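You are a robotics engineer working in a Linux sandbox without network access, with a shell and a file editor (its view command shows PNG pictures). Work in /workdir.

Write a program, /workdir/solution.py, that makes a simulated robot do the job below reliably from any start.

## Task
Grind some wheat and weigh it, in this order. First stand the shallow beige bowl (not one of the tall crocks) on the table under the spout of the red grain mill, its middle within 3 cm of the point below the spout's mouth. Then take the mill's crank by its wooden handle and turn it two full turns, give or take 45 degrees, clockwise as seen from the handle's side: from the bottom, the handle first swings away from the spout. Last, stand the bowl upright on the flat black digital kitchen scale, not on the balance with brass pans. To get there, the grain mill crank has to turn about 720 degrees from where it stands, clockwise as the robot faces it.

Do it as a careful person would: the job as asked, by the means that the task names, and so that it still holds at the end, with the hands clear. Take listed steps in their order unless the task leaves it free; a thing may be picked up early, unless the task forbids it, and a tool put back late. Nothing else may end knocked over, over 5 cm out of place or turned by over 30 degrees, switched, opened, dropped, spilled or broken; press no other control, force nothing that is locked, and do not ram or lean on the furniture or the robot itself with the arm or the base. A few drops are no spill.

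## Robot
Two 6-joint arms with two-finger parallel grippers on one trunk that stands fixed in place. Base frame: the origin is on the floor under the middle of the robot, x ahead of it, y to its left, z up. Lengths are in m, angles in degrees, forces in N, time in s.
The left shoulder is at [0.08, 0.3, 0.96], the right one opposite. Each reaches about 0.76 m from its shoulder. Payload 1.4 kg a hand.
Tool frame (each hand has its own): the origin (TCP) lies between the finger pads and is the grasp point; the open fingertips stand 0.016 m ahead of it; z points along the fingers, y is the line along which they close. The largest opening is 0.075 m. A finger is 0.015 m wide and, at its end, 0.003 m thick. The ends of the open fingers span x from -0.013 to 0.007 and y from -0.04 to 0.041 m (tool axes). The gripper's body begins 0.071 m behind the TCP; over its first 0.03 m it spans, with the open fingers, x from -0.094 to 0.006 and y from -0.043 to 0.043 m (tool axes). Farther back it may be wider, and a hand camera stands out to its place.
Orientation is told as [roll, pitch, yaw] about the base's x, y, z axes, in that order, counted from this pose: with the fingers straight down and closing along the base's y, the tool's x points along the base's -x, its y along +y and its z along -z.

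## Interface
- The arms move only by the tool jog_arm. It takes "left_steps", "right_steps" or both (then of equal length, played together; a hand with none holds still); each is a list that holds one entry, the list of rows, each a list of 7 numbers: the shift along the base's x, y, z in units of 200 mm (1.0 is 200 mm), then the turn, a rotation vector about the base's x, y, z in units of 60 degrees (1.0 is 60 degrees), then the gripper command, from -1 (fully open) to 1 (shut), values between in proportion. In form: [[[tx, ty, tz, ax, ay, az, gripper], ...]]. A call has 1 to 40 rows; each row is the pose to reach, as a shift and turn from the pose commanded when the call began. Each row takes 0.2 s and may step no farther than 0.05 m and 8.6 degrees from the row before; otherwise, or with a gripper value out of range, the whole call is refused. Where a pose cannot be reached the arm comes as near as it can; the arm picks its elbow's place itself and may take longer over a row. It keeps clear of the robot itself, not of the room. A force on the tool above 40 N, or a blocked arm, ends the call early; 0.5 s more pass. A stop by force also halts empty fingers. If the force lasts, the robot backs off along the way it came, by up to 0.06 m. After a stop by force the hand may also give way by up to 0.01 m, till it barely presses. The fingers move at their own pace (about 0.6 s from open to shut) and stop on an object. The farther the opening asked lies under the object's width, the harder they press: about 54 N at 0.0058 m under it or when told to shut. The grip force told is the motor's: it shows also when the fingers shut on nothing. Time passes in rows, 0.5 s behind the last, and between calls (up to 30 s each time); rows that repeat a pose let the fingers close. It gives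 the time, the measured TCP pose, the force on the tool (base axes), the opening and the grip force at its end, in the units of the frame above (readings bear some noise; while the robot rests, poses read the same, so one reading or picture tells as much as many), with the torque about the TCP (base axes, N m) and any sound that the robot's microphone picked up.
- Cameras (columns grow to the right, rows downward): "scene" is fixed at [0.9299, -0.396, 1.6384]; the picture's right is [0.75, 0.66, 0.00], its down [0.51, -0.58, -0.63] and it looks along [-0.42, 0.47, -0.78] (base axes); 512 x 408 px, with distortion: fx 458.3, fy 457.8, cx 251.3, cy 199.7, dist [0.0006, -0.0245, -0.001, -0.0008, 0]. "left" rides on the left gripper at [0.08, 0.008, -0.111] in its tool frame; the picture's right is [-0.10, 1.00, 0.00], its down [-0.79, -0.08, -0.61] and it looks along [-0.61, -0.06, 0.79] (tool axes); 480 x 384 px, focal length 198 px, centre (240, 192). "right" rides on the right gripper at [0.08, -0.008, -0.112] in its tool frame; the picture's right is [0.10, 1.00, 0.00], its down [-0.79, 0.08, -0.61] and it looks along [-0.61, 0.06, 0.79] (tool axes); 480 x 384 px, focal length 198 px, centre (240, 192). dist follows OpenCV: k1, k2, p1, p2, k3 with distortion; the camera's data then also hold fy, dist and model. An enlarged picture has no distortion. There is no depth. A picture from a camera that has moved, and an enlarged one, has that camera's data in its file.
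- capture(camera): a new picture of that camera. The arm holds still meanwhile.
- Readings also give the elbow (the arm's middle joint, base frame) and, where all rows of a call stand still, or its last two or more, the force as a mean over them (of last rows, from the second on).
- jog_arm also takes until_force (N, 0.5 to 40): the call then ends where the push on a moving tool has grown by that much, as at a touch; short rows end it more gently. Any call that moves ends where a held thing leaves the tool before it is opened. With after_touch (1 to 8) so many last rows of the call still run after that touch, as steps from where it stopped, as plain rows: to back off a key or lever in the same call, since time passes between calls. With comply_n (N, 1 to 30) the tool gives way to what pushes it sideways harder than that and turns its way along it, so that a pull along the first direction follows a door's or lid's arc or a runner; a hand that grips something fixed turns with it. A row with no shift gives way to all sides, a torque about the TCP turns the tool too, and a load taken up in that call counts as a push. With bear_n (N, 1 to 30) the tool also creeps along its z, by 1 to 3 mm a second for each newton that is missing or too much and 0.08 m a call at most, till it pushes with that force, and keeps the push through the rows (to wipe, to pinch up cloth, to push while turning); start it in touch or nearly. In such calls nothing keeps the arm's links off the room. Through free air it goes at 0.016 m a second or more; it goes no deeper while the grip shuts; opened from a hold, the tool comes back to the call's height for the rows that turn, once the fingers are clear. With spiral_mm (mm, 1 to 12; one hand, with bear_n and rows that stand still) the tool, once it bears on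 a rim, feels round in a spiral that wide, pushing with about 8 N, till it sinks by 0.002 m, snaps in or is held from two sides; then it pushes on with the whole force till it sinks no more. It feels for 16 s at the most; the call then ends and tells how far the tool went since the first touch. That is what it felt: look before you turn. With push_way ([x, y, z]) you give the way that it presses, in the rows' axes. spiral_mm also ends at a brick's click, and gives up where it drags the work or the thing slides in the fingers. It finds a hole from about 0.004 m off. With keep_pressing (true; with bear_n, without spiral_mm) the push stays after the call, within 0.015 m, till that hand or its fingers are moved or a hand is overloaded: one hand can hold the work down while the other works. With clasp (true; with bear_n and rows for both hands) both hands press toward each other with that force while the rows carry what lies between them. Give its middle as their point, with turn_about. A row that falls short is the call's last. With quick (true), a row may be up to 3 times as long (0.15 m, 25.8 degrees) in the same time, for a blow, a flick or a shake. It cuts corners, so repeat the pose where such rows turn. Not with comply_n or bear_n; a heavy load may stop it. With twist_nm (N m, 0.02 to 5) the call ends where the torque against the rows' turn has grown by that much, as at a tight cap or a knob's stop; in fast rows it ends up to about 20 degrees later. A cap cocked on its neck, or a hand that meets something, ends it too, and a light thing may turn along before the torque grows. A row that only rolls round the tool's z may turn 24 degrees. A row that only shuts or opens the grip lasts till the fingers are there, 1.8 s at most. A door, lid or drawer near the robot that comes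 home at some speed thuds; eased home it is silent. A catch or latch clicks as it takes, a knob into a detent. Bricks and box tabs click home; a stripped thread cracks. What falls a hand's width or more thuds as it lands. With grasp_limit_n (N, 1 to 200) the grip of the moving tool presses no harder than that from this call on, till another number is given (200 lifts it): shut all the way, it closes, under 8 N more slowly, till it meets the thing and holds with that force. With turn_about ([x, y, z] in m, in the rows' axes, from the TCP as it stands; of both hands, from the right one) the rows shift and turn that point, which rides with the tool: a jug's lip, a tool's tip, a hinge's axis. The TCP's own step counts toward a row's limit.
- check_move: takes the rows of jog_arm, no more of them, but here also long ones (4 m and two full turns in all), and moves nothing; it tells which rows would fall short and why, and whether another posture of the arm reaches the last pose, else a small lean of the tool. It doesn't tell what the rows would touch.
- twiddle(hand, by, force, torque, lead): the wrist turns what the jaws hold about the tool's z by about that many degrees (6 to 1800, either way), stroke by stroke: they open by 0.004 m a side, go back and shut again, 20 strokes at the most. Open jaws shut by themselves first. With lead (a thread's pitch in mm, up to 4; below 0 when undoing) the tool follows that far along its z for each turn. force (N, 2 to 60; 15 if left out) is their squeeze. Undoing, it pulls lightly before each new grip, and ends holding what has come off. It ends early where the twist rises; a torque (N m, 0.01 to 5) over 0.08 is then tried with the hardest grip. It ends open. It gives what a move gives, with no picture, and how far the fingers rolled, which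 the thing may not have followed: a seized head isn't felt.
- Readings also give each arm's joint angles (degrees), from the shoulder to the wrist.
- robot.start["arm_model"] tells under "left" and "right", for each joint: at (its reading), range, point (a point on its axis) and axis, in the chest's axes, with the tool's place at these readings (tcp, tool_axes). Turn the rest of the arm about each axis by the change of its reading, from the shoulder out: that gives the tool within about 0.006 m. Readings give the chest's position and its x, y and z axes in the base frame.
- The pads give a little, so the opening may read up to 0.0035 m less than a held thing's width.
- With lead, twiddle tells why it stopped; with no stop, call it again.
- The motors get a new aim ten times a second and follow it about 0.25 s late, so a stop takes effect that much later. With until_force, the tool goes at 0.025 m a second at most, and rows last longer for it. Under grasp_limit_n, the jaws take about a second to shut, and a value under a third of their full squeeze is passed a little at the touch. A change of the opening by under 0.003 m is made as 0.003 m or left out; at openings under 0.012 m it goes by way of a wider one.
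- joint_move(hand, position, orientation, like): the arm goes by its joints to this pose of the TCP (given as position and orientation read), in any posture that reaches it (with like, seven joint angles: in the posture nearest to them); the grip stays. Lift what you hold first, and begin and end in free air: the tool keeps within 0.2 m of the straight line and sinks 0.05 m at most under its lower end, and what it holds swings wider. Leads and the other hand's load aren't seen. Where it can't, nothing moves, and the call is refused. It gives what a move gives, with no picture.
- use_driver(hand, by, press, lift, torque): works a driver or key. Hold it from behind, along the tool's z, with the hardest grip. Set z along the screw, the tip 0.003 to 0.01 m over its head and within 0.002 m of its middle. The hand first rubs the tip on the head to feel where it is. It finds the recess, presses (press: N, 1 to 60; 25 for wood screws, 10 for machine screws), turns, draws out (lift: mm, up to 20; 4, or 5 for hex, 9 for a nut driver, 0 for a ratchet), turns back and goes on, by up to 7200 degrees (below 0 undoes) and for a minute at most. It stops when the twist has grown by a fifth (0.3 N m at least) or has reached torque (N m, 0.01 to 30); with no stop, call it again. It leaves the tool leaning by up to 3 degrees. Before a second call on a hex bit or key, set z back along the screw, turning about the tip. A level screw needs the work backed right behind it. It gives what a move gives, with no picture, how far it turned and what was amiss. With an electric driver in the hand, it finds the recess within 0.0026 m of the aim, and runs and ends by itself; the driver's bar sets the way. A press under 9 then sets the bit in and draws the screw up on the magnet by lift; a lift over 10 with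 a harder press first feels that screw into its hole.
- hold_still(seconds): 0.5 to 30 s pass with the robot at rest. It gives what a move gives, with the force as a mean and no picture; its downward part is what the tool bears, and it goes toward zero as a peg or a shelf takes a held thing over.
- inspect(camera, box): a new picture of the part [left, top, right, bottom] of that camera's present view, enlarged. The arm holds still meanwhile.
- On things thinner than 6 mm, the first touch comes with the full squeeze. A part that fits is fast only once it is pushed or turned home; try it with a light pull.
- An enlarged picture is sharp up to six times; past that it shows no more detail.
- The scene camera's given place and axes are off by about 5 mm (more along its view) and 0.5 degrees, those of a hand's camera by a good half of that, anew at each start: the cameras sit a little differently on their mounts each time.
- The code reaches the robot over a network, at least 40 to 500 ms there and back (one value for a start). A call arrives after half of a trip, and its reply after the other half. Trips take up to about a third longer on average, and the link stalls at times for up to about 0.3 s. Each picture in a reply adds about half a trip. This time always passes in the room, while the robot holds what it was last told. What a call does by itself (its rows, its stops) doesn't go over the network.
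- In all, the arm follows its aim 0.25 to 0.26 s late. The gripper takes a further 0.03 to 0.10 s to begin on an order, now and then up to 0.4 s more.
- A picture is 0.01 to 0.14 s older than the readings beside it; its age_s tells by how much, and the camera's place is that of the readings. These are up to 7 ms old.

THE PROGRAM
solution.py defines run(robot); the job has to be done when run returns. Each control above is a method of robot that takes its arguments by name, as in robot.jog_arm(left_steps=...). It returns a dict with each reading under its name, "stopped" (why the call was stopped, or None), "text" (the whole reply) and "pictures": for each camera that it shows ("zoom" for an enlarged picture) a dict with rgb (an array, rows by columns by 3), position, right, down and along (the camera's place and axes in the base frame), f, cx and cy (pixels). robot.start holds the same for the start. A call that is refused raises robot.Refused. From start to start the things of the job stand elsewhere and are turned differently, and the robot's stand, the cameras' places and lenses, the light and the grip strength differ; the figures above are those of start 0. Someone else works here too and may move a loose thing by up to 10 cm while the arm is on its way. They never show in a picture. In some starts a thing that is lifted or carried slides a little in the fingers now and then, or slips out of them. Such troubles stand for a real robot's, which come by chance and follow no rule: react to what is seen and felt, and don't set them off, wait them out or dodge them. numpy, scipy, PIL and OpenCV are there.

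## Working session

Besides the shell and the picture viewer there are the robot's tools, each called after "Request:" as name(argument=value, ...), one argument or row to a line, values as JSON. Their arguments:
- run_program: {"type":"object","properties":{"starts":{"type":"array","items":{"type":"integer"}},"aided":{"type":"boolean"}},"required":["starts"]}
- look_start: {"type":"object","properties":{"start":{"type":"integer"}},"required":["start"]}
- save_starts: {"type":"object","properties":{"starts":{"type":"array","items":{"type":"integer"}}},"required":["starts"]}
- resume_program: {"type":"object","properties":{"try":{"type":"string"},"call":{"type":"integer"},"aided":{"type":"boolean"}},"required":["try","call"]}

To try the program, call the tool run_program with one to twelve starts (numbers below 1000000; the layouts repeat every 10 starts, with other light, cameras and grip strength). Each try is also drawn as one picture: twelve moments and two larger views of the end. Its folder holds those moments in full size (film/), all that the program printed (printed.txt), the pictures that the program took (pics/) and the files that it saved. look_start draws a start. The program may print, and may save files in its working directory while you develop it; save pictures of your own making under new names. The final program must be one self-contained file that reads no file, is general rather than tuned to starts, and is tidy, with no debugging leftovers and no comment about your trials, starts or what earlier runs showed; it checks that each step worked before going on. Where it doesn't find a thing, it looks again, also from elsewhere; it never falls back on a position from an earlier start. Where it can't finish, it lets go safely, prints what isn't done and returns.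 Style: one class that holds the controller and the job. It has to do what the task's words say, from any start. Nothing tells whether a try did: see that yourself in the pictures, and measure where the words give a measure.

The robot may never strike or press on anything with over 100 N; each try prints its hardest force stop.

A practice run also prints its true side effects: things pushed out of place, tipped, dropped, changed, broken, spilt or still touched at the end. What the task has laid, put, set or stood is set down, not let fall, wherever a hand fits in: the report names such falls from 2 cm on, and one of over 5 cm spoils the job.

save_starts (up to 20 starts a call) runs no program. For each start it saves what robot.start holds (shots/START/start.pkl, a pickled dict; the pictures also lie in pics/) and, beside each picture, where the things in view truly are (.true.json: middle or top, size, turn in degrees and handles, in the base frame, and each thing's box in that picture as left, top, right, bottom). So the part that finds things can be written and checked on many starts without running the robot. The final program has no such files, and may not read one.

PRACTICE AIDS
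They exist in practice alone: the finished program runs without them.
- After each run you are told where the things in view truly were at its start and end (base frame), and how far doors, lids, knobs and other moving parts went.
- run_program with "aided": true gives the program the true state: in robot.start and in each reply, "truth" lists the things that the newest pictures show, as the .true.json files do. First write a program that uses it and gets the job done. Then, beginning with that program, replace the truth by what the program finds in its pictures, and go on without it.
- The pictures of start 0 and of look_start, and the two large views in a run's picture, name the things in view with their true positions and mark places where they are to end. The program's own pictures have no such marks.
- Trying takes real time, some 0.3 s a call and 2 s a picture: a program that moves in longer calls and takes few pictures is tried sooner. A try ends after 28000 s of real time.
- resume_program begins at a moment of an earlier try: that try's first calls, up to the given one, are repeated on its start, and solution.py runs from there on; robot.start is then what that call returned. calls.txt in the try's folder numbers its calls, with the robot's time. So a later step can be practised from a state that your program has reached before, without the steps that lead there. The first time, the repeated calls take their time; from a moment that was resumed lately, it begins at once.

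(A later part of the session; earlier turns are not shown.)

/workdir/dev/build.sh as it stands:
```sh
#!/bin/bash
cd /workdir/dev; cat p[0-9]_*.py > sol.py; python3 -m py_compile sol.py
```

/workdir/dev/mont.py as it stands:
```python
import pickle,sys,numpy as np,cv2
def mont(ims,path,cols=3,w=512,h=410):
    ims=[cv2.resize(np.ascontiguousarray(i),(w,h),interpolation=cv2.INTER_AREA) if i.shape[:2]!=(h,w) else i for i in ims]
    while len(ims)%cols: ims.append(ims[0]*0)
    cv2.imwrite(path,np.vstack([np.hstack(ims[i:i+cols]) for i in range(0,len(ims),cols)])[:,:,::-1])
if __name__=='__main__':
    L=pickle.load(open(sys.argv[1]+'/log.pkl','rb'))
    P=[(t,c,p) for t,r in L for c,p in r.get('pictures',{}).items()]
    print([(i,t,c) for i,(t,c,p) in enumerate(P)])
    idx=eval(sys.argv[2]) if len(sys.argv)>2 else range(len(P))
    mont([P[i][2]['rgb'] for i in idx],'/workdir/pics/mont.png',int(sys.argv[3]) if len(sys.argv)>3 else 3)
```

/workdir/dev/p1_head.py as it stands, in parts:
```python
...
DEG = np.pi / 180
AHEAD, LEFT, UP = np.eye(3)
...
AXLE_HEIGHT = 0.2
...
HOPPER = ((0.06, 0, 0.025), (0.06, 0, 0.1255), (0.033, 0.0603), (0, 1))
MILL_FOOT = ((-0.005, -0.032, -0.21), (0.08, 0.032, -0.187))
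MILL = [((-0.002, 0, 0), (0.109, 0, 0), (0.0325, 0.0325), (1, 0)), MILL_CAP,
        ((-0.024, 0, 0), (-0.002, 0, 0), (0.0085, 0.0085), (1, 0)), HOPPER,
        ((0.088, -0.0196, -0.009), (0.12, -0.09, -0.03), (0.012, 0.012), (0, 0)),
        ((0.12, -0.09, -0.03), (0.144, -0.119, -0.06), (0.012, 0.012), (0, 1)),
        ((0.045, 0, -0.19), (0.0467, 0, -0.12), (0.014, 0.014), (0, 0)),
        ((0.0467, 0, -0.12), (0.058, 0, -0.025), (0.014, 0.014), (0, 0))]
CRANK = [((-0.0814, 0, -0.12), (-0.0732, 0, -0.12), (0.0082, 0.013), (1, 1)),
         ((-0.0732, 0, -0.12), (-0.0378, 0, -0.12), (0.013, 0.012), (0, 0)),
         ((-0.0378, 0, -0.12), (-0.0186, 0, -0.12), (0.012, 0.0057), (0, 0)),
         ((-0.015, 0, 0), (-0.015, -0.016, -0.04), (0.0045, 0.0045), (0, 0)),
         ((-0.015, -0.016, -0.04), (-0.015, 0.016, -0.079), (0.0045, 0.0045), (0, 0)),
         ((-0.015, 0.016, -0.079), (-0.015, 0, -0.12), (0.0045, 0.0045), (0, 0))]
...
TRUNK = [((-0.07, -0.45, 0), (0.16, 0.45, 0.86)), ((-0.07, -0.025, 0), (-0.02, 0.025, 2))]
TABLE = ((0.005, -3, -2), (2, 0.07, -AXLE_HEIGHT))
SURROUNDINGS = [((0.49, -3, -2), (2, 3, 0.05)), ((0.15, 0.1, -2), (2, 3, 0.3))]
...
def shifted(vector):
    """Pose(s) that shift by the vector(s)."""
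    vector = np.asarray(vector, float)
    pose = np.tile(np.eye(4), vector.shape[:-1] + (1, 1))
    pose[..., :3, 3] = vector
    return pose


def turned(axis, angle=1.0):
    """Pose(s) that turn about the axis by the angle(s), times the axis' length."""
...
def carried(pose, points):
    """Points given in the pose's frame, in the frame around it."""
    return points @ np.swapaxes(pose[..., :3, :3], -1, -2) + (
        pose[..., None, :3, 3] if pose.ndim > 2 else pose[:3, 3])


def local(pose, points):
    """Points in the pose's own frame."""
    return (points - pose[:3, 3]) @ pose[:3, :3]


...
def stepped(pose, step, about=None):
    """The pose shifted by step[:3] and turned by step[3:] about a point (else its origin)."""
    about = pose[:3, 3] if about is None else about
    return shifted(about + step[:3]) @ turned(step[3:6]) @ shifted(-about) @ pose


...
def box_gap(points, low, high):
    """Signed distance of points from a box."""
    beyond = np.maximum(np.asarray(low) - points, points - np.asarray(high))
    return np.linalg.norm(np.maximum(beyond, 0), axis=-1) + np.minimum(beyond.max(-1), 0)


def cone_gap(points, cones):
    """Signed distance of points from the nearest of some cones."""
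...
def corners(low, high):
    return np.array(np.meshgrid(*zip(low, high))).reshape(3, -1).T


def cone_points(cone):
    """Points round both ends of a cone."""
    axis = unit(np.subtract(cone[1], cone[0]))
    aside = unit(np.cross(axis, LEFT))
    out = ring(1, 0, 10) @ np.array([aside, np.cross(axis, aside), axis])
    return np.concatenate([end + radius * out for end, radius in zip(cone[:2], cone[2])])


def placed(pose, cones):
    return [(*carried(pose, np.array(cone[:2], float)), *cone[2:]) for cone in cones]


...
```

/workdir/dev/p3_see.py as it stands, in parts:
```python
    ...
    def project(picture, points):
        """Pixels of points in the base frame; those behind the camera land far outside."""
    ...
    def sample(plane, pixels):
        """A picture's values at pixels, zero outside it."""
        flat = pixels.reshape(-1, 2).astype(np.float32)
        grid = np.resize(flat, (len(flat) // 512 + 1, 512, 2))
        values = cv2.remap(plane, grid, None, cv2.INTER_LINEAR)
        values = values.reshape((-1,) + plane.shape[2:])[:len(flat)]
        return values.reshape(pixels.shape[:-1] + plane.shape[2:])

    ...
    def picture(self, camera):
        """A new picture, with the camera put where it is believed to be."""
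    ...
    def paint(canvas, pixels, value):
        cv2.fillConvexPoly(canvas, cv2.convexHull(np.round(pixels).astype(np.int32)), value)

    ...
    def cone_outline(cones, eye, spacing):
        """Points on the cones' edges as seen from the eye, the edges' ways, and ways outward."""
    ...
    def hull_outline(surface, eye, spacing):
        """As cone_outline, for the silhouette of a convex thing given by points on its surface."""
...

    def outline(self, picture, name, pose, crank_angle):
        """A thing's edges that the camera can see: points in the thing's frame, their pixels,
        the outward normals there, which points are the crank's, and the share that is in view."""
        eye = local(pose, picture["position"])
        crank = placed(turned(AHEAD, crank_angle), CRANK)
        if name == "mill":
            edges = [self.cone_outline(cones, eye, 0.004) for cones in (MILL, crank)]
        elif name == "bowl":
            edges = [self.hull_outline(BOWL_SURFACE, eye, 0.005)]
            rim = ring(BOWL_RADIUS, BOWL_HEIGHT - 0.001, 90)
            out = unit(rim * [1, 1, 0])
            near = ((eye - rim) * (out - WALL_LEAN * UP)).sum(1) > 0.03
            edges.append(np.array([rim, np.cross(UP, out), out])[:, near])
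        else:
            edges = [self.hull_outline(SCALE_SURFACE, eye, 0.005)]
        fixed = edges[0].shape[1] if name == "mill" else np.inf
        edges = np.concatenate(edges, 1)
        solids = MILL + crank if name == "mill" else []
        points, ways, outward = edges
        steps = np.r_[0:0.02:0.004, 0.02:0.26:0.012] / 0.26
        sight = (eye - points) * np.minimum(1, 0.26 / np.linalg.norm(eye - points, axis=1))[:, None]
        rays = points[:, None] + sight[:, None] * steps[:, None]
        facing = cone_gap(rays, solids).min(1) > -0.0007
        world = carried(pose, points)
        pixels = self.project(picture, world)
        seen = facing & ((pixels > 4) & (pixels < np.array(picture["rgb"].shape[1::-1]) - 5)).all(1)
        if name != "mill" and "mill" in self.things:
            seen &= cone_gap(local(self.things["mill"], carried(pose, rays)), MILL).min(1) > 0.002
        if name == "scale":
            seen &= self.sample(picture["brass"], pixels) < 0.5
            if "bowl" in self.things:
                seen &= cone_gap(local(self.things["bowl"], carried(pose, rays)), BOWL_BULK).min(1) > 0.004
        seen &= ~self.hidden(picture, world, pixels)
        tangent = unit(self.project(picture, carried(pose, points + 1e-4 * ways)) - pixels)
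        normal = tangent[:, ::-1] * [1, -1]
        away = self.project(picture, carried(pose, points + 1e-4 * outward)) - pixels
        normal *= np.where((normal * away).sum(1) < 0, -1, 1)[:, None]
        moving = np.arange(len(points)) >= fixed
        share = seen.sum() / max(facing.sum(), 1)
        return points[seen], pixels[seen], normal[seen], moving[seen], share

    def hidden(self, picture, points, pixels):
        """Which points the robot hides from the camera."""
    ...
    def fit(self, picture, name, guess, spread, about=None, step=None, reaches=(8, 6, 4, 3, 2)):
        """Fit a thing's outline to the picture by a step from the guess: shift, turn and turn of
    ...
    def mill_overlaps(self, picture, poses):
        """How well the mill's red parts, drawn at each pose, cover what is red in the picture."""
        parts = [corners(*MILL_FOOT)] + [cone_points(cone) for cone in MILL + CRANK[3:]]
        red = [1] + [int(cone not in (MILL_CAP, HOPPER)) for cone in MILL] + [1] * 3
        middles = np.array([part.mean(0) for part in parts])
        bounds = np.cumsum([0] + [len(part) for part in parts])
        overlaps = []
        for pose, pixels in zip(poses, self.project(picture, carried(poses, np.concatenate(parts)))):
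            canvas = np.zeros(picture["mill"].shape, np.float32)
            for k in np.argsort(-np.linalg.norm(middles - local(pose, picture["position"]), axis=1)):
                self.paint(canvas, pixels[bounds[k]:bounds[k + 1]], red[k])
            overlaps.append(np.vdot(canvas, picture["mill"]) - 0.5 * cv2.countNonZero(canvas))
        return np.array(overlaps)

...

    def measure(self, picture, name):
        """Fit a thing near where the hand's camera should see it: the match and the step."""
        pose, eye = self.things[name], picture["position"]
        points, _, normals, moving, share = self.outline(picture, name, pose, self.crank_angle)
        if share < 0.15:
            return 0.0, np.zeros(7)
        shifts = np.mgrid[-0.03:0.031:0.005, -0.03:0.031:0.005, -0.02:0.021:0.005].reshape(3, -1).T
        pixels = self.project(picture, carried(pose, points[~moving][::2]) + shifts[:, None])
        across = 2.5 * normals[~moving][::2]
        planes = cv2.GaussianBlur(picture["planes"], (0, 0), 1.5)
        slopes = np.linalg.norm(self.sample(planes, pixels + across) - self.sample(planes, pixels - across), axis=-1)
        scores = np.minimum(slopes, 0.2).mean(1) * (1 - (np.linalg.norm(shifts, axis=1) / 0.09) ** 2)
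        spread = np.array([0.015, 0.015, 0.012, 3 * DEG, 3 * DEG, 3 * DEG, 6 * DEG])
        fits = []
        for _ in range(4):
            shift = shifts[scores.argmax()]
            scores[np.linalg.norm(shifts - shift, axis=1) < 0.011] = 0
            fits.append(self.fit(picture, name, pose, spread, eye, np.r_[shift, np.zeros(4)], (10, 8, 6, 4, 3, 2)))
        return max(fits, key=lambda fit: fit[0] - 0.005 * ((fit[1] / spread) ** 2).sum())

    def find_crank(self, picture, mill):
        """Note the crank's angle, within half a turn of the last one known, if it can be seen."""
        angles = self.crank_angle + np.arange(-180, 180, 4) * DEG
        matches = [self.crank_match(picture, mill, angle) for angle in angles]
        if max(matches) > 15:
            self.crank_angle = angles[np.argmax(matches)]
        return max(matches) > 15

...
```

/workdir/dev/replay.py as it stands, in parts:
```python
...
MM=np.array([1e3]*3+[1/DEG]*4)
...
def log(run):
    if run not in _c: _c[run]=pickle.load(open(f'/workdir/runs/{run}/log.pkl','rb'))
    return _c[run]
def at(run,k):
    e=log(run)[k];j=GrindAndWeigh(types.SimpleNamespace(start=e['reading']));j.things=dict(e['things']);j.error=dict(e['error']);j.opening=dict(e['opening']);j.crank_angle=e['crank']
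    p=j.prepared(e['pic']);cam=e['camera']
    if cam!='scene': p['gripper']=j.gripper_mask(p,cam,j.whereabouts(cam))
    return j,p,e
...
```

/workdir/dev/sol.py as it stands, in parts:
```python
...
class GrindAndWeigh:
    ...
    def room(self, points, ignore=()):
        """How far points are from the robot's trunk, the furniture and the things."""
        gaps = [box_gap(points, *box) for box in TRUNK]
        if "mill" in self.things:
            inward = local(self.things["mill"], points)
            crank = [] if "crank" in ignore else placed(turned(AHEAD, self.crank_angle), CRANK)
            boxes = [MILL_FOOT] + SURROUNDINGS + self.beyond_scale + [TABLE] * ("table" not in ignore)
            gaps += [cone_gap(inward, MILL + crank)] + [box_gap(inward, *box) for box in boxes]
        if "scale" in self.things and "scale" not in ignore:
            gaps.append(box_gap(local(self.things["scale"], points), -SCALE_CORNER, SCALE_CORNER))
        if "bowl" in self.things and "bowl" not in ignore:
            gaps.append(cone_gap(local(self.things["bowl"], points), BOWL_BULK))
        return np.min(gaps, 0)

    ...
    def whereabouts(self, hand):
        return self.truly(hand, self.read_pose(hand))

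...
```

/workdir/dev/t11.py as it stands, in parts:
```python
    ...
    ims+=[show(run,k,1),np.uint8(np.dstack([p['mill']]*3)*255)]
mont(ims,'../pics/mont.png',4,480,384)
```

View /workdir/pics/mont.png

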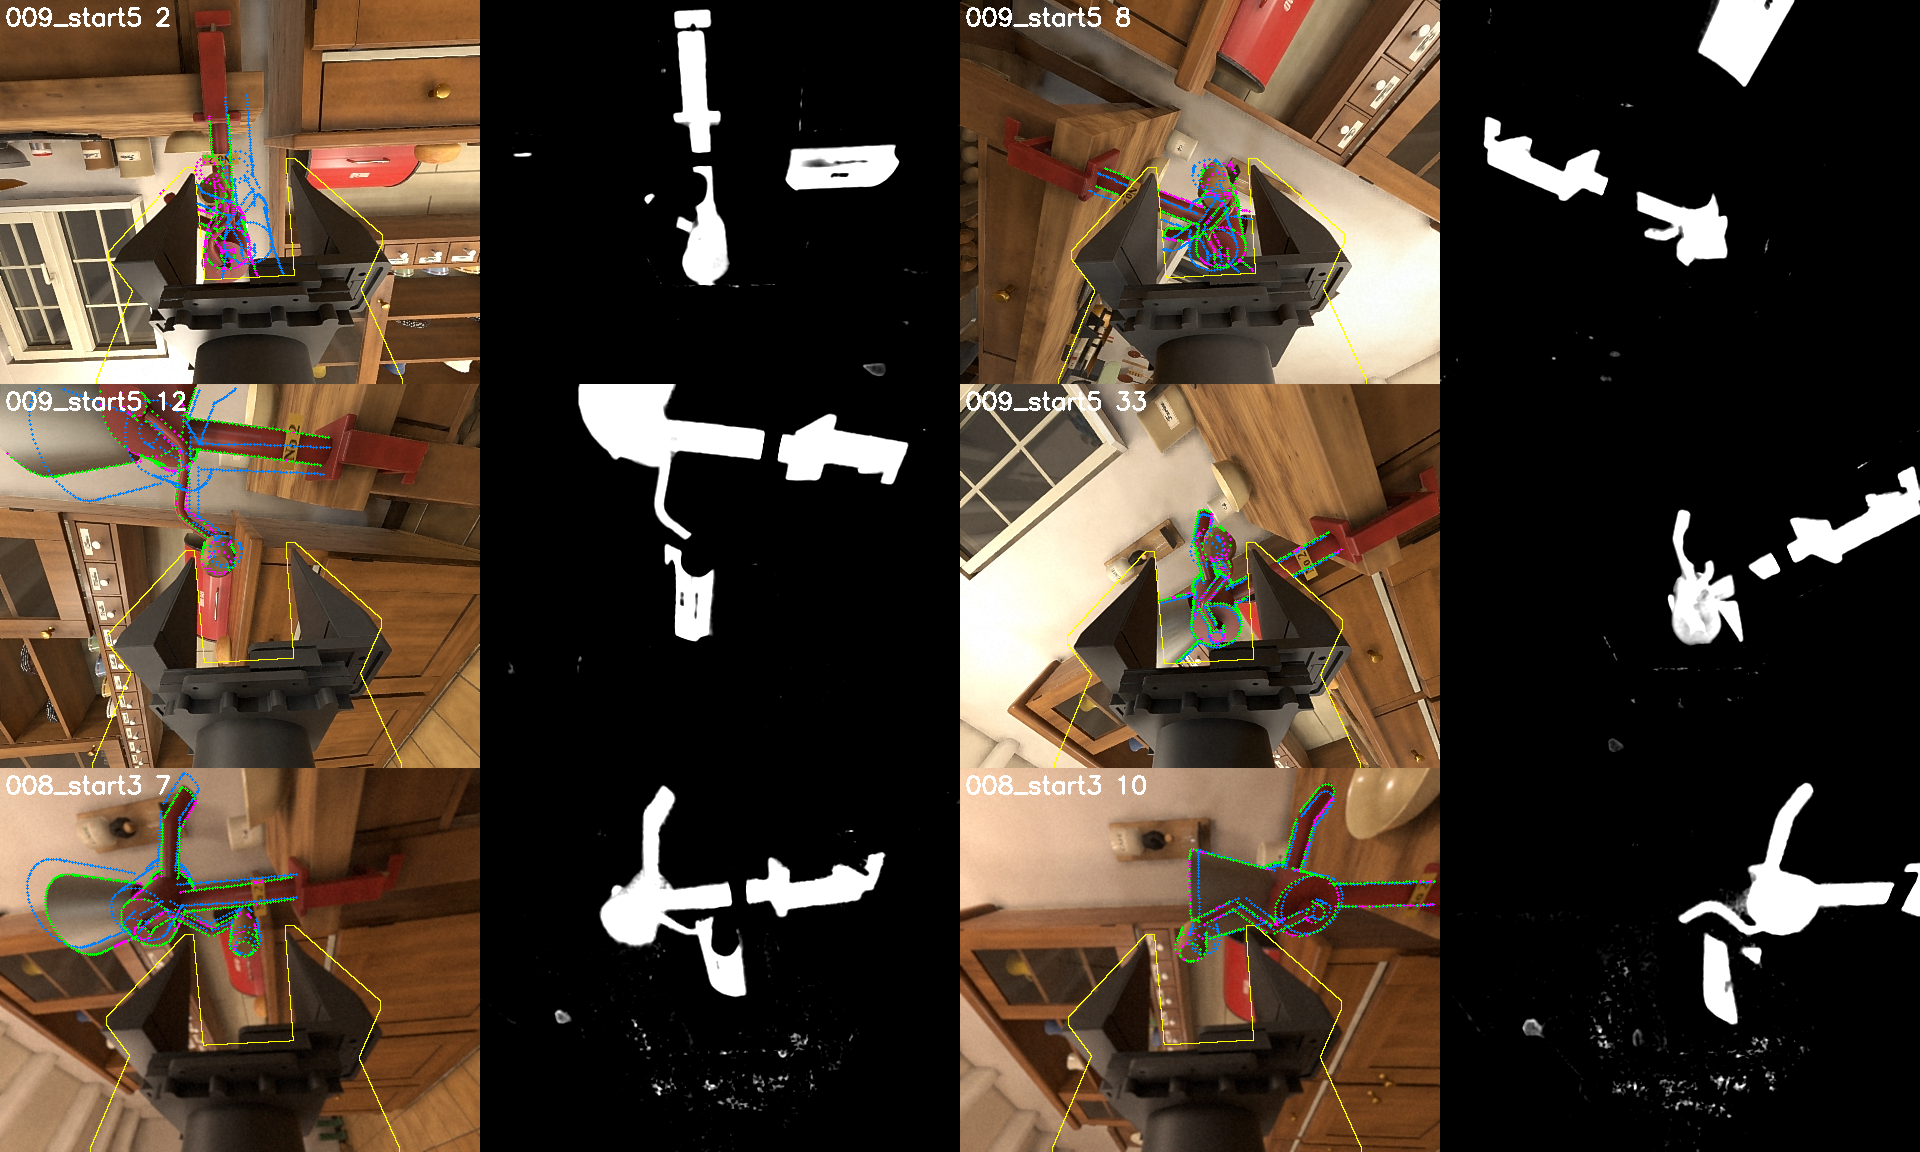

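```bash
cd /workdir/dev; export OMP_NUM_THREADS=1; python3 - <<'E'
import re
s=open('p1_head.py').read()
s=s.replace('''MILL_FOOT = ((-0.005, -0.032, -0.21), (0.08, 0.032, -0.187))
''','''MILL_CLAMP = [((0.014, -0.03, -0.2), (0.086, 0.03, -0.19)), ((0.002, -0.0125, -0.285), (0.012, 0.0125, -0.19))]
''')
s=s.replace('TABLE = ((0.005, -3, -2), (2, 0.07, -AXLE_HEIGHT))','TABLE = ((0.013, -3, -2), (2, 0.07, -AXLE_HEIGHT))')
open('p1_head.py','w').write(s)
s=open('p3_see.py').read()
s=s.replace('''            edges = [self.cone_outline(cones, eye, 0.004) for cones in (MILL, crank)]
''','''            edges = [self.hull_outline(corners(*box), eye, 0.004) for box in MILL_CLAMP]
            edges += [self.cone_outline(cones, eye, 0.004) for cones in (MILL, crank)]
''')
s=s.replace('''        fixed = edges[0].shape[1] if name == "mill" else np.inf
        edges = np.concatenate(edges, 1)
        solids = MILL + crank if name == "mill" else []
        points, ways, outward = edges
''','''        points, ways, outward = np.concatenate(edges, 1)
        moving = np.arange(len(points)) >= len(points) - edges[-1].shape[1] * (name == "mill")
''')
s=s.replace('''        facing = cone_gap(rays, solids).min(1) > -0.0007
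''','''        facing = np.ones(len(points), bool)
        if name == "mill":
            gaps = [cone_gap(rays, MILL + crank)] + [box_gap(rays, *box) for box in MILL_CLAMP + [TABLE]]
            facing = np.min(gaps, (0, 2)) > -0.0007
''')
s=s.replace('''        moving = np.arange(len(points)) >= fixed
''','')
s=s.replace('corners(*MILL_FOOT)','corners(*MILL_CLAMP[0])')
open('p3_see.py','w').write(s)
s=open('p4_move.py').read()
s=s.replace('[MILL_FOOT] + SURR','MILL_CLAMP + SURR')
open('p4_move.py','w').write(s)
E
./build.sh
cat > t12.py <<'E'
# refine the clamp's boxes on logged hand pictures
from replay import *
import sol
items=[]
for run in ('009_start5','008_start3'):
    for k,e in enumerate(log(run)):
        if 'fit' in e and e['fit'][0]=='mill' and e['fit'][1]>0.72:
            j,p,e=at(run,k);st=e['fit'][2].copy();items.append([j,p,st,run,k])
print(len(items))
spread=np.array([0.015,0.015,0.012,3*DEG,3*DEG,3*DEG,6*DEG])
P=np.array(MILL_CLAMP,float)
def setp(P): sol.MILL_CLAMP[:]=[tuple(map(tuple,b)) for b in P]
def score(P):
    setp(P);tot=0
    for j,p,st,run,k in items:
        T=stepped(j.things['mill'],st,p['position']);c=np.zeros((384*2,480*2),np.uint8)
        for b in P:
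            px=(j.project(p,carried(T,corners(*b)))+.5)*2-.5
            cv2.fillConvexPoly(c,cv2.convexHull(np.round(px*16).astype(np.int32)),1,shift=4)
        tot+=np.vdot(c,p['w'])
    return tot
for rnd in range(3):
    for it in items:
        j,p,st,run,k=it
        if rnd: m,it[2]=j.fit(p,'mill',j.things['mill'],spread,p['position'],st,(4,3,2))
        T=stepped(j.things['mill'],it[2],p['position']);c=np.zeros((384*2,480*2),np.uint8)
        for cone in MILL+placed(turned(AHEAD,j.crank_angle+it[2][6]),CRANK):
            j.paint(c,(j.project(p,carried(T,cone_points(cone)))+.5)*2-.5,1)
        lab=(p['brass']>.5)
        p['w']=(cv2.resize((p['mill']-.6)*(1-p['gripper'])*(1-cv2.dilate(np.float32(lab),np.ones((5,5)))*0),None,fx=2,fy=2)*(1-cv2.dilate(c,np.ones((5,5))))).astype(np.float32)
    for sweep in range(2):
        for idx in np.ndindex(2,2,3):
            c=[]
            ds=np.arange(-3,4)*0.001
            for d in ds:
                Q=P.copy();Q[idx]+=d;c.append(score(Q))
            P[idx]+=ds[np.argmax(c)]
    setp(P);print(P.reshape(2,6))
E
time python3 t12.py
```

```text
25
[[ 0.017 -0.028 -0.2    0.08   0.029 -0.191]
 [ 0.005 -0.014 -0.284  0.015  0.013 -0.19 ]]
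[[ 0.017 -0.028 -0.2    0.083  0.029 -0.191]
 [ 0.004 -0.014 -0.284  0.015  0.013 -0.186]]
[[ 0.017 -0.028 -0.2    0.082  0.029 -0.191]
 [ 0.004 -0.014 -0.285  0.014  0.013 -0.187]]
real	0m13.158s
user	0m12.402s
sys	0m0.348s
```

```bash
cd /workdir/dev; export OMP_NUM_THREADS=1; python3 - <<'E'
s=open('p1_head.py').read()
s=s.replace('''MILL_CLAMP = [((0.014, -0.03, -0.2), (0.086, 0.03, -0.19)), ((0.002, -0.0125, -0.285), (0.012, 0.0125, -0.19))]
''','''MILL_CLAMP = [((0.017, -0.029, -0.2), (0.082, 0.029, -0.191)),
              ((0.004, -0.0135, -0.285), (0.0145, 0.0135, -0.189))]
''')
s=s.replace('TABLE = ((0.013,','TABLE = ((0.015,')
open('p1_head.py','w').write(s)
s=open('p3_see.py').read()
a=s.index('    def measure(');b=s.index('    def find_crank')
s=s[:a]+'''    def rough_steps(self, picture, name, spread):
        """A few different steps from a thing's expected pose that roughly line up its outline."""
        pose, eye = self.things[name], picture["position"]
        points, _, normals, moving, _ = self.outline(picture, name, pose, self.crank_angle, anywhere=True)
        points, normals = carried(pose, points[~moving][::2]) - eye, normals[~moving][::2]
        steps, noise = np.zeros((1, 6)), 1.2 * spread[:6]
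        for width in (6, 5, 4, 3, 2.5):
            planes = cv2.GaussianBlur(np.dstack([picture[name], picture["planes"]]), (0, 0), width / 2.5)
            steps = np.resize(steps, (2400, 6)) + noise * self.random.normal(size=(2400, 6))
            pixels = self.project(picture, carried(shifted(eye + steps[:, :3]) @ turned(steps[:, 3:]), points))
            contrast = self.sample(planes, pixels - width * normals) - self.sample(planes, pixels + width * normals)
            evidence = contrast[..., 0] + 2 * np.minimum(np.linalg.norm(contrast[..., 1:], axis=-1), 0.2)
            in_view = self.sample(1 - picture["gripper"], pixels)
            scores = (in_view * (evidence - 0.25)).mean(1) - 0.003 * ((steps / spread[:6]) ** 2).sum(1)
            best = np.argsort(-scores)[:120]
            steps, pixels, noise = steps[best], pixels[best], 0.055 * width * spread[:6]
        chosen = []
        while len(chosen) < 4 and len(steps):
            chosen.append(np.r_[steps[0], 0])
            apart = np.linalg.norm(pixels - pixels[0], axis=-1).mean(1) > 4
            steps, pixels = steps[apart], pixels[apart]
        return chosen

    def measure(self, picture, name):
        """Fit a thing near where the hand's camera should see it: the match and the step."""
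        spread = np.array([0.015, 0.015, 0.012, 3 * DEG, 3 * DEG, 3 * DEG, 6 * DEG])
        fits = [self.fit(picture, name, self.things[name], spread, picture["position"], step)
                for step in self.rough_steps(picture, name, spread)]
        return max(fits, key=lambda fit: fit[0] - 0.003 * ((fit[1] / spread) ** 2).sum())

'''+s[b:]
s=s.replace('def outline(self, picture, name, pose, crank_angle):','def outline(self, picture, name, pose, crank_angle, anywhere=False):')
s=s.replace('''        seen &= ~self.hidden(picture, world, pixels)
''','''        seen &= ~self.hidden(picture, world, pixels)
        if anywhere:
            seen = facing
''')
open('p3_see.py','w').write(s)
E
./build.sh
cat > t13.py <<'E'
# perturbation test of measure()
from replay import *
rng=np.random.default_rng(1)
items=[]
runs=sys.argv[1].split(',');reps=int(sys.argv[2])
for run in runs:
    for k,e in enumerate(log(run)):
        if 'fit' not in e: continue
        name=e['fit'][0];j,p,e=at(run,k)
        tr={t['name']:t for t in e['truth']}
        if 'grain mill crank' in tr and name=='mill': j.crank_angle=float(tr['grain mill crank']['now'])*DEG
        t0=time.time();m,st=j.measure(p,name);dt=time.time()-t0
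        T=stepped(j.things[name],st,p['position']);ca=j.crank_angle
        tcp=j.whereabouts(e['camera'])[:3,3];ref=local(T,tcp);out=[]
        for r in range(reps):
            d=rng.normal(size=6)*np.array([.012,.012,.01,2.5*DEG,2.5*DEG,2.5*DEG])
            j.things[name]=stepped(T,d,tcp);j.crank_angle=ca+rng.normal()*4*DEG
            m2,st2=j.measure(p,name);T2=stepped(j.things[name],st2,p['position'])
            err=local(T2,tcp)-ref
            if name=='bowl': err=np.array([np.hypot(*local(T2,tcp)[:2])-np.hypot(*ref[:2]),err[2]])
            out.append(f'{m2:.2f}/{np.linalg.norm(err)*1e3:2.0f}')
        print(run,k,name,f"was {e['fit'][1]:.2f} now {m:.2f}",(st*MM).round(0),f'{dt:.1f}s',' '.join(out),flush=True)
E
(python3 t13.py 009_start5 4 > /tmp/a.txt &  python3 t13.py 008_start3 6 > /tmp/b.txt; wait); cat /tmp/a.txt /tmp/b.txt
```

```text
009_start5 2 mill was 0.55 now 0.77 [ -3. -18.   7.  -1.  -5.  -3.   2.] 0.8s 0.77/ 1 0.76/ 1 0.75/ 1 0.77/ 3
009_start5 4 mill was 0.64 now 0.76 [ -3. -17.   7.  -1.  -5.  -3.   2.] 0.6s 0.77/ 1 0.77/ 2 0.78/ 2 0.82/ 3
009_start5 5 mill was 0.71 now 0.68 [-41.  10.  12.   1.  -0.   4.   2.] 0.8s 0.76/ 7 0.71/ 7 0.77/ 7 0.77/ 7
009_start5 7 mill was 0.62 now 0.79 [-36.  12.  18.   2.   4.   3.  -1.] 0.9s 0.70/ 2 0.79/ 0 0.71/ 2 0.78/ 1
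009_start5 8 mill was 0.64 now 0.76 [-36.  -8.   3.  -1.  -1.   9.   1.] 0.6s 0.76/ 1 0.71/ 6 0.76/ 1 0.76/ 1
009_start5 10 mill was 0.71 now 0.93 [-7.  1.  7.  0.  2.  2.  0.] 0.9s 0.93/ 0 0.94/ 0 0.94/ 0 0.93/ 0
009_start5 12 mill was 0.75 now 0.83 [  3.  16. -30.  -4.  -8.  -5.   1.] 0.9s 0.75/ 1 0.82/ 0 0.77/ 1 0.75/ 1
009_start5 13 mill was 0.85 now 0.85 [10. -4. -1. -3. -2.  3.  1.] 0.9s 0.85/ 0 0.85/ 0 0.85/ 0 0.85/ 0
009_start5 15 mill was 0.82 now 0.82 [ -7.  10. -11.   0.  -1.  -5.   0.] 0.8s 0.82/ 1 0.82/ 0 0.79/ 2 0.82/ 0
009_start5 16 mill was 0.85 now 0.84 [ 3.  0.  2. -0.  0.  1.  0.] 0.9s 0.84/ 0 0.84/ 0 0.73/ 1 0.85/ 0
009_start5 18 mill was 0.84 now 0.84 [-0.  1. -2. -0. -0. -1.  1.] 0.9s 0.84/ 0 0.84/ 0 0.84/ 0 0.84/ 0
009_start5 19 mill was 0.85 now 0.84 [ 2. -3.  2. -1. -0.  1.  0.] 0.8s 0.85/ 0 0.84/ 0 0.84/ 0 0.84/ 0
009_start5 21 mill was 0.86 now 0.85 [-2.  4. -3.  0.  0. -1.  0.] 1.1s 0.84/ 0 0.84/ 0 0.85/ 0 0.84/ 0
009_start5 22 mill was 0.88 now 0.88 [  4. -12.   6.  -4.  -1.   3.   0.] 1.2s 0.77/ 1 0.89/ 0 0.88/ 0 0.88/ 0
009_start5 24 mill was 0.90 now 0.89 [ -4.  13. -11.  -1.  -2.  -5.   0.] 0.9s 0.89/ 0 0.90/ 0 0.89/ 0 0.89/ 0
009_start5 25 mill was 0.92 now 0.93 [ 5. -1.  3.  0.  0.  1.  1.] 0.9s 0.92/ 0 0.93/ 0 0.93/ 0 0.92/ 1
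009_start5 27 mill was 0.92 now 0.90 [-1.  1. -1.  0.  0. -0.  2.] 0.6s 0.80/ 4 0.91/ 1 0.91/ 0 0.92/ 1
009_start5 28 mill was 0.90 now 0.90 [-1. -6. -2. -1. -1.  1.  1.] 0.7s 0.89/ 0 0.84/ 1 0.91/ 0 0.77/ 4
009_start5 30 mill was 0.84 now 0.84 [-3.  2. -3. -0. -0. -1.  1.] 1.0s 0.78/ 3 0.84/ 1 0.77/ 1 0.84/ 1
009_start5 31 mill was 0.88 now 0.81 [  6. -11.  -3.  -3.  -3.   3.  -0.] 0.7s 0.84/ 1 0.69/ 4 0.80/ 1 0.81/ 2
009_start5 33 mill was 0.74 now 0.85 [ 1.  5. -5. -0. -1. -2.  0.] 0.7s 0.85/ 0 0.85/ 0 0.72/12 0.76/ 2
009_start5 35 mill was 0.76 now 0.85 [ 8.  1. -1. -0. -0. -1. -0.] 0.7s 0.80/ 5 0.85/ 0 0.85/ 0 0.75/ 5
009_start5 36 mill was 0.83 now 0.82 [12. -5.  5. -1. -0.  1. -0.] 0.8s 0.83/ 0 0.82/ 2 0.82/ 2 0.80/ 2
008_start3 4 bowl was 0.91 now 0.91 [11. -3. -3.  2. -3. -1.  0.] 0.3s 0.89/ 0 0.91/ 0 0.91/ 0 0.91/ 0 0.90/ 0 0.90/ 0
008_start3 7 mill was 0.80 now 0.80 [16. -1.  6. -2.  2. -0.  1.] 0.7s 0.80/ 0 0.78/ 0 0.77/ 0 0.81/ 0 0.81/ 0 0.79/ 0
008_start3 8 mill was 0.82 now 0.80 [ 4. -4. -9.  1.  0. -2.  1.] 0.7s 0.80/ 0 0.80/ 0 0.80/ 0 0.81/ 0 0.76/ 6 0.74/ 8
008_start3 10 mill was 0.77 now 0.78 [ 0. 11. 15.  0.  1. -2.  1.] 0.7s 0.79/ 0 0.78/ 0 0.78/ 0 0.79/ 0 0.78/ 0 0.77/ 0
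008_start3 11 mill was 0.73 now 0.75 [  6.   0. -11.   0.   0.  -2.  -1.] 0.5s 0.75/ 0 0.75/ 0 0.75/ 0 0.75/ 0 0.75/ 0 0.75/ 0
008_start3 13 mill was 0.78 now 0.80 [-1.  9. 11. -0. -0. -2.  1.] 0.5s 0.80/ 0 0.80/ 0 0.80/ 0 0.80/ 0 0.80/ 0 0.80/ 0
008_start3 14 mill was 0.77 now 0.75 [  2.  -1. -11.   0.   0.  -2.   1.] 0.4s 0.76/ 1 0.77/ 3 0.70/ 3 0.78/ 3 0.74/ 1 0.79/ 3
008_start3 16 mill was 0.80 now 0.81 [ 2.  5. 10. -1. -1. -2.  1.] 0.4s 0.81/ 0 0.81/ 0 0.81/ 0 0.81/ 0 0.81/ 0 0.81/ 0
008_start3 17 mill was 0.75 now 0.77 [  5.  -4. -12.  -0.  -0.  -2.  -1.] 0.5s 0.75/ 0 0.77/ 0 0.76/ 0 0.76/ 0 0.72/ 1 0.74/ 1
008_start3 20 bowl was 0.92 now 0.92 [-1. -1.  2. -1. -2.  0.  0.] 0.2s 0.92/ 0 0.93/ 0 0.90/ 0 0.95/ 0 0.92/ 0 0.94/ 0
```

```bash
cd /workdir/dev; export OMP_NUM_THREADS=1; sed -n 1,30p plan.py; cat fakerobot.py; python3 - <<'E'
import json,glob,numpy as np
for s in list(range(10))+[14,24,34,44,19,29,39,12,22]:
    f=glob.glob(f'/workdir/shots/{s}/pics/*scene*.true.json')[0];t=json.load(open(f));t=t if isinstance(t,list) else t.get('things',t)
    d={x['name']:x for x in t}
    b=np.array(d['flour bowl']['centre']);print(s,b,[round(float(np.hypot(b[0]-.06,b[1]-y)),3) for y in (.3,-.3)],[ (n,x.get('centre')) for n,x in d.items() if 'scale' in n or n=='grain mill crank'])
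E
```

```text
from kin import *
UP=np.array([0,0,1.0])
LOW=np.array([-148,-88,2,-88,2,-118.]);HIGH=np.array([148,118,175,88,178,118.])
def fk(side,q):
    q=np.radians(q);h=-side*q[...,0];o=np.zeros_like(h)
    u=np.stack([np.cos(h),np.sin(h),o],-1);n=np.stack([-np.sin(h),np.cos(h),o],-1)
    way=lambda a:u*np.sin(a)[...,None]+UP*np.cos(a)[...,None]
    pitch=q[...,1]+q[...,2]+q[...,3];S=np.array([0.06,0.3*side,0.96])+0.02*u
    E=S+L1*way(q[...,1]);P5=E+L2*way(q[...,1]+q[...,2]-np.radians(BEND));W=P5+L3*way(pitch)
    b=(side*(q[...,4]-np.pi/2))[...,None];z=way(pitch)*np.cos(b)+n*np.sin(b);x0=way(pitch+np.pi/2)
    r=(-side*q[...,5])[...,None];x=x0*np.cos(r)+np.cross(z,x0)*np.sin(r)
    return W+L4*z+OFF*x,np.stack([x,np.cross(z,x),z],-1),(S,E,P5,W,x0)
def balls(side,q,w):
    P,R,(S,E,P5,W,x0)=fk(side,q)
    t=[(-0.044,0,z,0.031) for z in(-0.1,-0.135,-0.17)]+[(x,y,-0.068,0.016) for x in(-0.082,-0.044,-0.006) for y in(-0.031,0,0.031)]
    t+=[(0.087,0,-0.117,0.02),(0.045,0,-0.12,0.01),(0.01,0,-0.12,0.01),(-0.082,0,-0.09,0.016)]
    for s in(1,-1):
        t+=[(x,s*(w/2+0.018),-0.049,0.011) for x in(-0.086,-0.058,-0.03,-0.002)]+[(-0.035,s*(w/2+0.008),-0.024,0.008),(0,s*(w/2+0.008),-0.02,0.008),(-0.014,s*(w/2+0.003),-0.002,0.005),(0.002,s*(w/2+0.001),0.011,0.006)]
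    t=np.array(t);C=P[...,None,:]+np.einsum('...ij,kj->...ki',R,t[:,:3])
    arm=[W-0.06*x0,(W+P5)/2-0.045*x0,P5]+[E+(P5-E)*k for k in(0,.2,.4,.6,.8)]+[S+(E-S)*.7]
    return np.concatenate([C,np.stack(arm,-2)],-2),np.r_[t[:,3],0.038,0.035,0.04,0.05,0.045,0.04,0.035,0.035,0.035]
def box(X,lo,hi):
    e=np.maximum(np.array(lo)-X,X-np.array(hi));return np.linalg.norm(np.maximum(e,0),axis=-1)+np.minimum(e.max(-1),0)
def cone(X,a,b,r0,r1):
    a=np.array(a);ax=np.array(b)-a;L=np.linalg.norm(ax);ax=ax/L;t=(X-a)@ax
    rad=np.linalg.norm(X-a-t[...,None]*ax,axis=-1)-(r0+(r1-r0)*np.clip(t/L,0,1));e=np.maximum(-t,t-L)
    return np.minimum(np.maximum(rad,e),0)+np.hypot(np.maximum(rad,0),np.maximum(e,0))
MILL=[((-0.002,0,0),(0.118,0,0),0.034,0.037),((-0.024,0,0),(0,0,0),0.009,0.009),((0.06,0,0.025),(0.06,0,0.125),0.033,0.06),((0.088,-0.02,-0.009),(0.122,-0.092,-0.03),0.012,0.012),((0.12,-0.09,-0.03),(0.147,-0.122,-0.061),0.012,0.012),((0.045,0,-0.2),(0.055,0,0),0.017,0.017)]
def clear(side,q,w,piv,M,scale=None,crank=True):
    C,r=balls(side,q,w);X=(C-piv)@M
# kinematic stand-in: checks plans and code paths offline (pictures are replaced by perfect knowledge)
import sys,pickle,time
from sol import *
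from plan import layout
class Fake:
    Refused=ValueError
    def __init__(s,i):
        s.start=pickle.load(open(f'../shots/{i}/start.pkl','rb'));s.rep=dict(s.start);s.rows=0;s.calls=0
        j=GrindAndWeigh(s);s.pose=dict(j.aim)
    def capture(s,camera): return s.start
    def jog_arm(s,**kw):
        h='left' if 'left_steps' in kw else 'right';rows=np.array(kw[h+'_steps'][0]);s.rows+=len(rows);s.calls+=1
        P=[stepped(s.pose[h],r[:6]*ROW_UNITS) for r in rows];s.pose[h]=P[-1];q,sl=GrindAndWeigh.inverse(h,np.array(P))
        if sl.min()<0 or (q<JOINT_LOW-2*DEG).any() or (q>JOINT_HIGH+2*DEG).any(): print('   LIMIT',sl.min())
        r=s.rep=dict(s.rep,stopped=None);r[h+'_position']=P[-1][:3,3];r[h+'_orientation']=Rotation.from_matrix(P[-1][:3,:3]@FINGERS_DOWN).as_euler('xyz',degrees=True)
        r[h+'_joint angles']=np.insert(q[-1]/DEG,2,0);w=(1-rows[-1,6])/2*.075
        r[h+'_grip_width']=w if w>0 else (0.024 if local(s.job.things['mill'],P[-1][:3,3])[0]<0 else 0.004);return r
class Blind(GrindAndWeigh):
    blind=False
    def find(s,*n):
        if not s.blind: super().find(*n)
    def stays(s,n): return True
    def correct(s,h,n): return True
    def look_around(s): super().look_around();s.blind=True
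    def plan_carry(s,*a):
        r=super().plan_carry(*a);s.say.append(f'{a[0][0]}{r[0]:.2f}/{r[1]}');return r
    def plan_stroke(s,*a):
        r=super().plan_stroke(*a);s.say.append(f'{r[0][0]}>{r[2]/DEG:.0f}');return r
    def stopover(s,*a):
        r=super().stopover(*a);s.say.append(f'relay{r[0]:.2f}');return r
    def route(s,*a):
        t=time.time();r=super().route(*a)
        if r is None or time.time()-t>2: s.say.append(f'ROUTE {a[0]} {r is not None} {time.time()-t:.1f}')
        return r
def one(i):
    t=time.time();f=Fake(i);j=f.job=Blind(f);j.say=[];j.work();print(i,' '.join(j.say),'rows',f.rows,'calls',f.calls,f'{time.time()-t:.0f}s',flush=True)
if __name__=='__main__':
    from multiprocessing import Pool
    Pool(2).map(one,eval(sys.argv[1]),1)
0 [0.735 0.114 0.871] [0.7, 0.792] [('grain mill crank', [0.524, 0.31, 0.952]), ('kitchen scale pan', None), ('kitchen scale', [0.694, -0.12, 0.849]), ('kitchen scale tare button', [0.78, -0.065, 0.859])]
1 [0.669 0.251 0.871] [0.611, 0.821] [('grain mill crank', [0.474, 0.46, 0.952]), ('kitchen scale pan', None), ('kitchen scale', [0.633, 0.03, 0.849]), ('kitchen scale tare button', [0.719, 0.085, 0.859])]
2 [ 0.762 -0.084  0.871] [0.8, 0.734] [('grain mill crank', [0.324, 0.11, 0.952]), ('kitchen scale pan', None), ('kitchen scale', [0.611, -0.32, 0.849]), ('kitchen scale tare button', [0.697, -0.265, 0.859])]
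3 [ 0.721 -0.156  0.871] [0.803, 0.677] [('grain mill crank', [0.66, 0.132, 0.952]), ('kitchen scale pan', None), ('kitchen scale', [0.549, -0.286, 0.849]), ('kitchen scale tare button', [0.648, -0.308, 0.859])]
4 [ 0.904 -0.306  0.871] [1.039, 0.844] [('grain mill crank', [0.66, 0.061, 0.952]), ('kitchen scale pan', None), ('kitchen scale', [0.556, -0.349, 0.849]), ('kitchen scale tare button', [0.655, -0.371, 0.859])]
5 [ 0.728 -0.472  0.871] [1.021, 0.69] [('grain mill crank', [0.519, -0.081, 0.952]), ('kitchen scale pan', None), ('kitchen scale', [0.419, -0.588, 0.849]), ('kitchen scale tare button', [0.518, -0.61, 0.859])]
6 [ 0.764 -0.38   0.871] [0.979, 0.709] [('grain mill crank', [0.66, 0.061, 0.952]), ('kitchen scale pan', None), ('kitchen scale', [0.534, -0.422, 0.849]), ('kitchen scale tare button', [0.634, -0.443, 0.859])]
7 [ 0.754 -0.372  0.871] [0.966, 0.698] [('grain mill crank', [0.625, 0.026, 0.952]), ('kitchen scale pan', None), ('kitchen scale', [0.447, -0.404, 0.849]), ('kitchen scale tare button', [0.547, -0.426, 0.859])]
8 [0.767 0.143 0.871] [0.724, 0.834] [('grain mill crank', [0.524, 0.31, 0.952]), ('kitchen scale pan', None), ('kitchen scale', [0.666, -0.12, 0.849]), ('kitchen scale tare button', [0.752, -0.065, 0.859])]
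9 [ 0.823 -0.273  0.871] [0.954, 0.763] [('grain mill crank', [0.696, 0.096, 0.952]), ('kitchen scale pan', None), ('kitchen scale', [0.502, -0.318, 0.849]), ('kitchen scale tare button', [0.602, -0.34, 0.859])]
14 [ 0.904 -0.306  0.871] [1.039, 0.844] [('grain mill crank', [0.66, 0.061, 0.952]), ('kitchen scale pan', None), ('kitchen scale', [0.556, -0.349, 0.849]), ('kitchen scale tare button', [0.655, -0.371, 0.859])]
24 [ 0.904 -0.306  0.871] [1.039, 0.844] [('grain mill crank', [0.66, 0.061, 0.952]), ('kitchen scale pan', None), ('kitchen scale', [0.556, -0.349, 0.849]), ('kitchen scale tare button', [0.655, -0.371, 0.859])]
34 [ 0.904 -0.306  0.871] [1.039, 0.844] [('grain mill crank', [0.66, 0.061, 0.952]), ('kitchen scale pan', None), ('kitchen scale', [0.556, -0.349, 0.849]), ('kitchen scale tare button', [0.655, -0.371, 0.859])]
44 [ 0.904 -0.306  0.871] [1.039, 0.844] [('grain mill crank', [0.66, 0.061, 0.952]), ('kitchen scale pan', None), ('kitchen scale', [0.556, -0.349, 0.849]), ('kitchen scale tare button', [0.655, -0.371, 0.859])]
19 [ 0.823 -0.273  0.871] [0.954, 0.763] [('grain mill crank', [0.696, 0.096, 0.952]), ('kitchen scale pan', None), ('kitchen scale', [0.502, -0.318, 0.849]), ('kitchen scale tare button', [0.602, -0.34, 0.859])]
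29 [ 0.823 -0.273  0.871] [0.954, 0.763] [('grain mill crank', [0.696, 0.096, 0.952]), ('kitchen scale pan', None), ('kitchen scale', [0.502, -0.318, 0.849]), ('kitchen scale tare button', [0.602, -0.34, 0.859])]
39 [ 0.823 -0.273  0.871] [0.954, 0.763] [('grain mill crank', [0.696, 0.096, 0.952]), ('kitchen scale pan', None), ('kitchen scale', [0.502, -0.318, 0.849]), ('kitchen scale tare button', [0.602, -0.34, 0.859])]
12 [ 0.762 -0.084  0.871] [0.8, 0.734] [('grain mill crank', [0.324, 0.11, 0.952]), ('kitchen scale pan', None), ('kitchen scale', [0.611, -0.32, 0.849]), ('kitchen scale tare button', [0.697, -0.265, 0.859])]
22 [ 0.762 -0.084  0.871] [0.8, 0.734] [('grain mill crank', [0.324, 0.11, 0.952]), ('kitchen scale pan', None), ('kitchen scale', [0.611, -0.32, 0.849]), ('kitchen scale tare button', [0.697, -0.265, 0.859])]
```

```bash
cd /workdir/dev; export OMP_NUM_THREADS=1; cat > t14.py <<'E'
import pickle,sys,numpy as np
import matplotlib; matplotlib.use('Agg'); import matplotlib.pyplot as plt
D=180/np.pi
fig,ax=plt.subplots(2,6,figsize=(20,8))
for run in sys.argv[1:]:
    M=pickle.load(open(f'../runs/{run}/moves.pkl','rb'))
    for h,n,a0,path,q0,q1,w,ok in M:
        if not ok: continue
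        full=np.r_[[a0],path];e=(q1-full[-1])*D;moved=(q1-q0)*D
        held=0.003<w<0.03
        for j in range(6):
            ax[0,j].plot(np.clip(moved[j],-5,5),e[j],'r.' if held else ('b.' if h=='left' else 'g.'))
            d=np.diff(full[:,j])*D; 
            # net of the last monotone stretch
            s=np.sign(d[-1]);k=len(d)
            while k>0 and np.sign(d[k-1])==s:k-=1
            ax[1,j].plot(np.clip(d[k:].sum(),-8,8),e[j],'r.' if held else ('b.' if h=='left' else 'g.'))
for a in ax.ravel(): a.grid()
plt.tight_layout();plt.savefig('../pics/mont.png',dpi=90)
E
python3 t14.py 009_start5; ls ../runs/008_start3
```

```text
calls.txt
film
film.png
log.pkl
pics
printed.txt
solution.pyTraceback (most recent call last):
  File "/workdir/dev/t14.py", line 2, in <module>
    import matplotlib; matplotlib.use('Agg'); import matplotlib.pyplot as plt
    ^^^^^^^^^^^^^^^^^
ModuleNotFoundError: No module named 'matplotlib'
```

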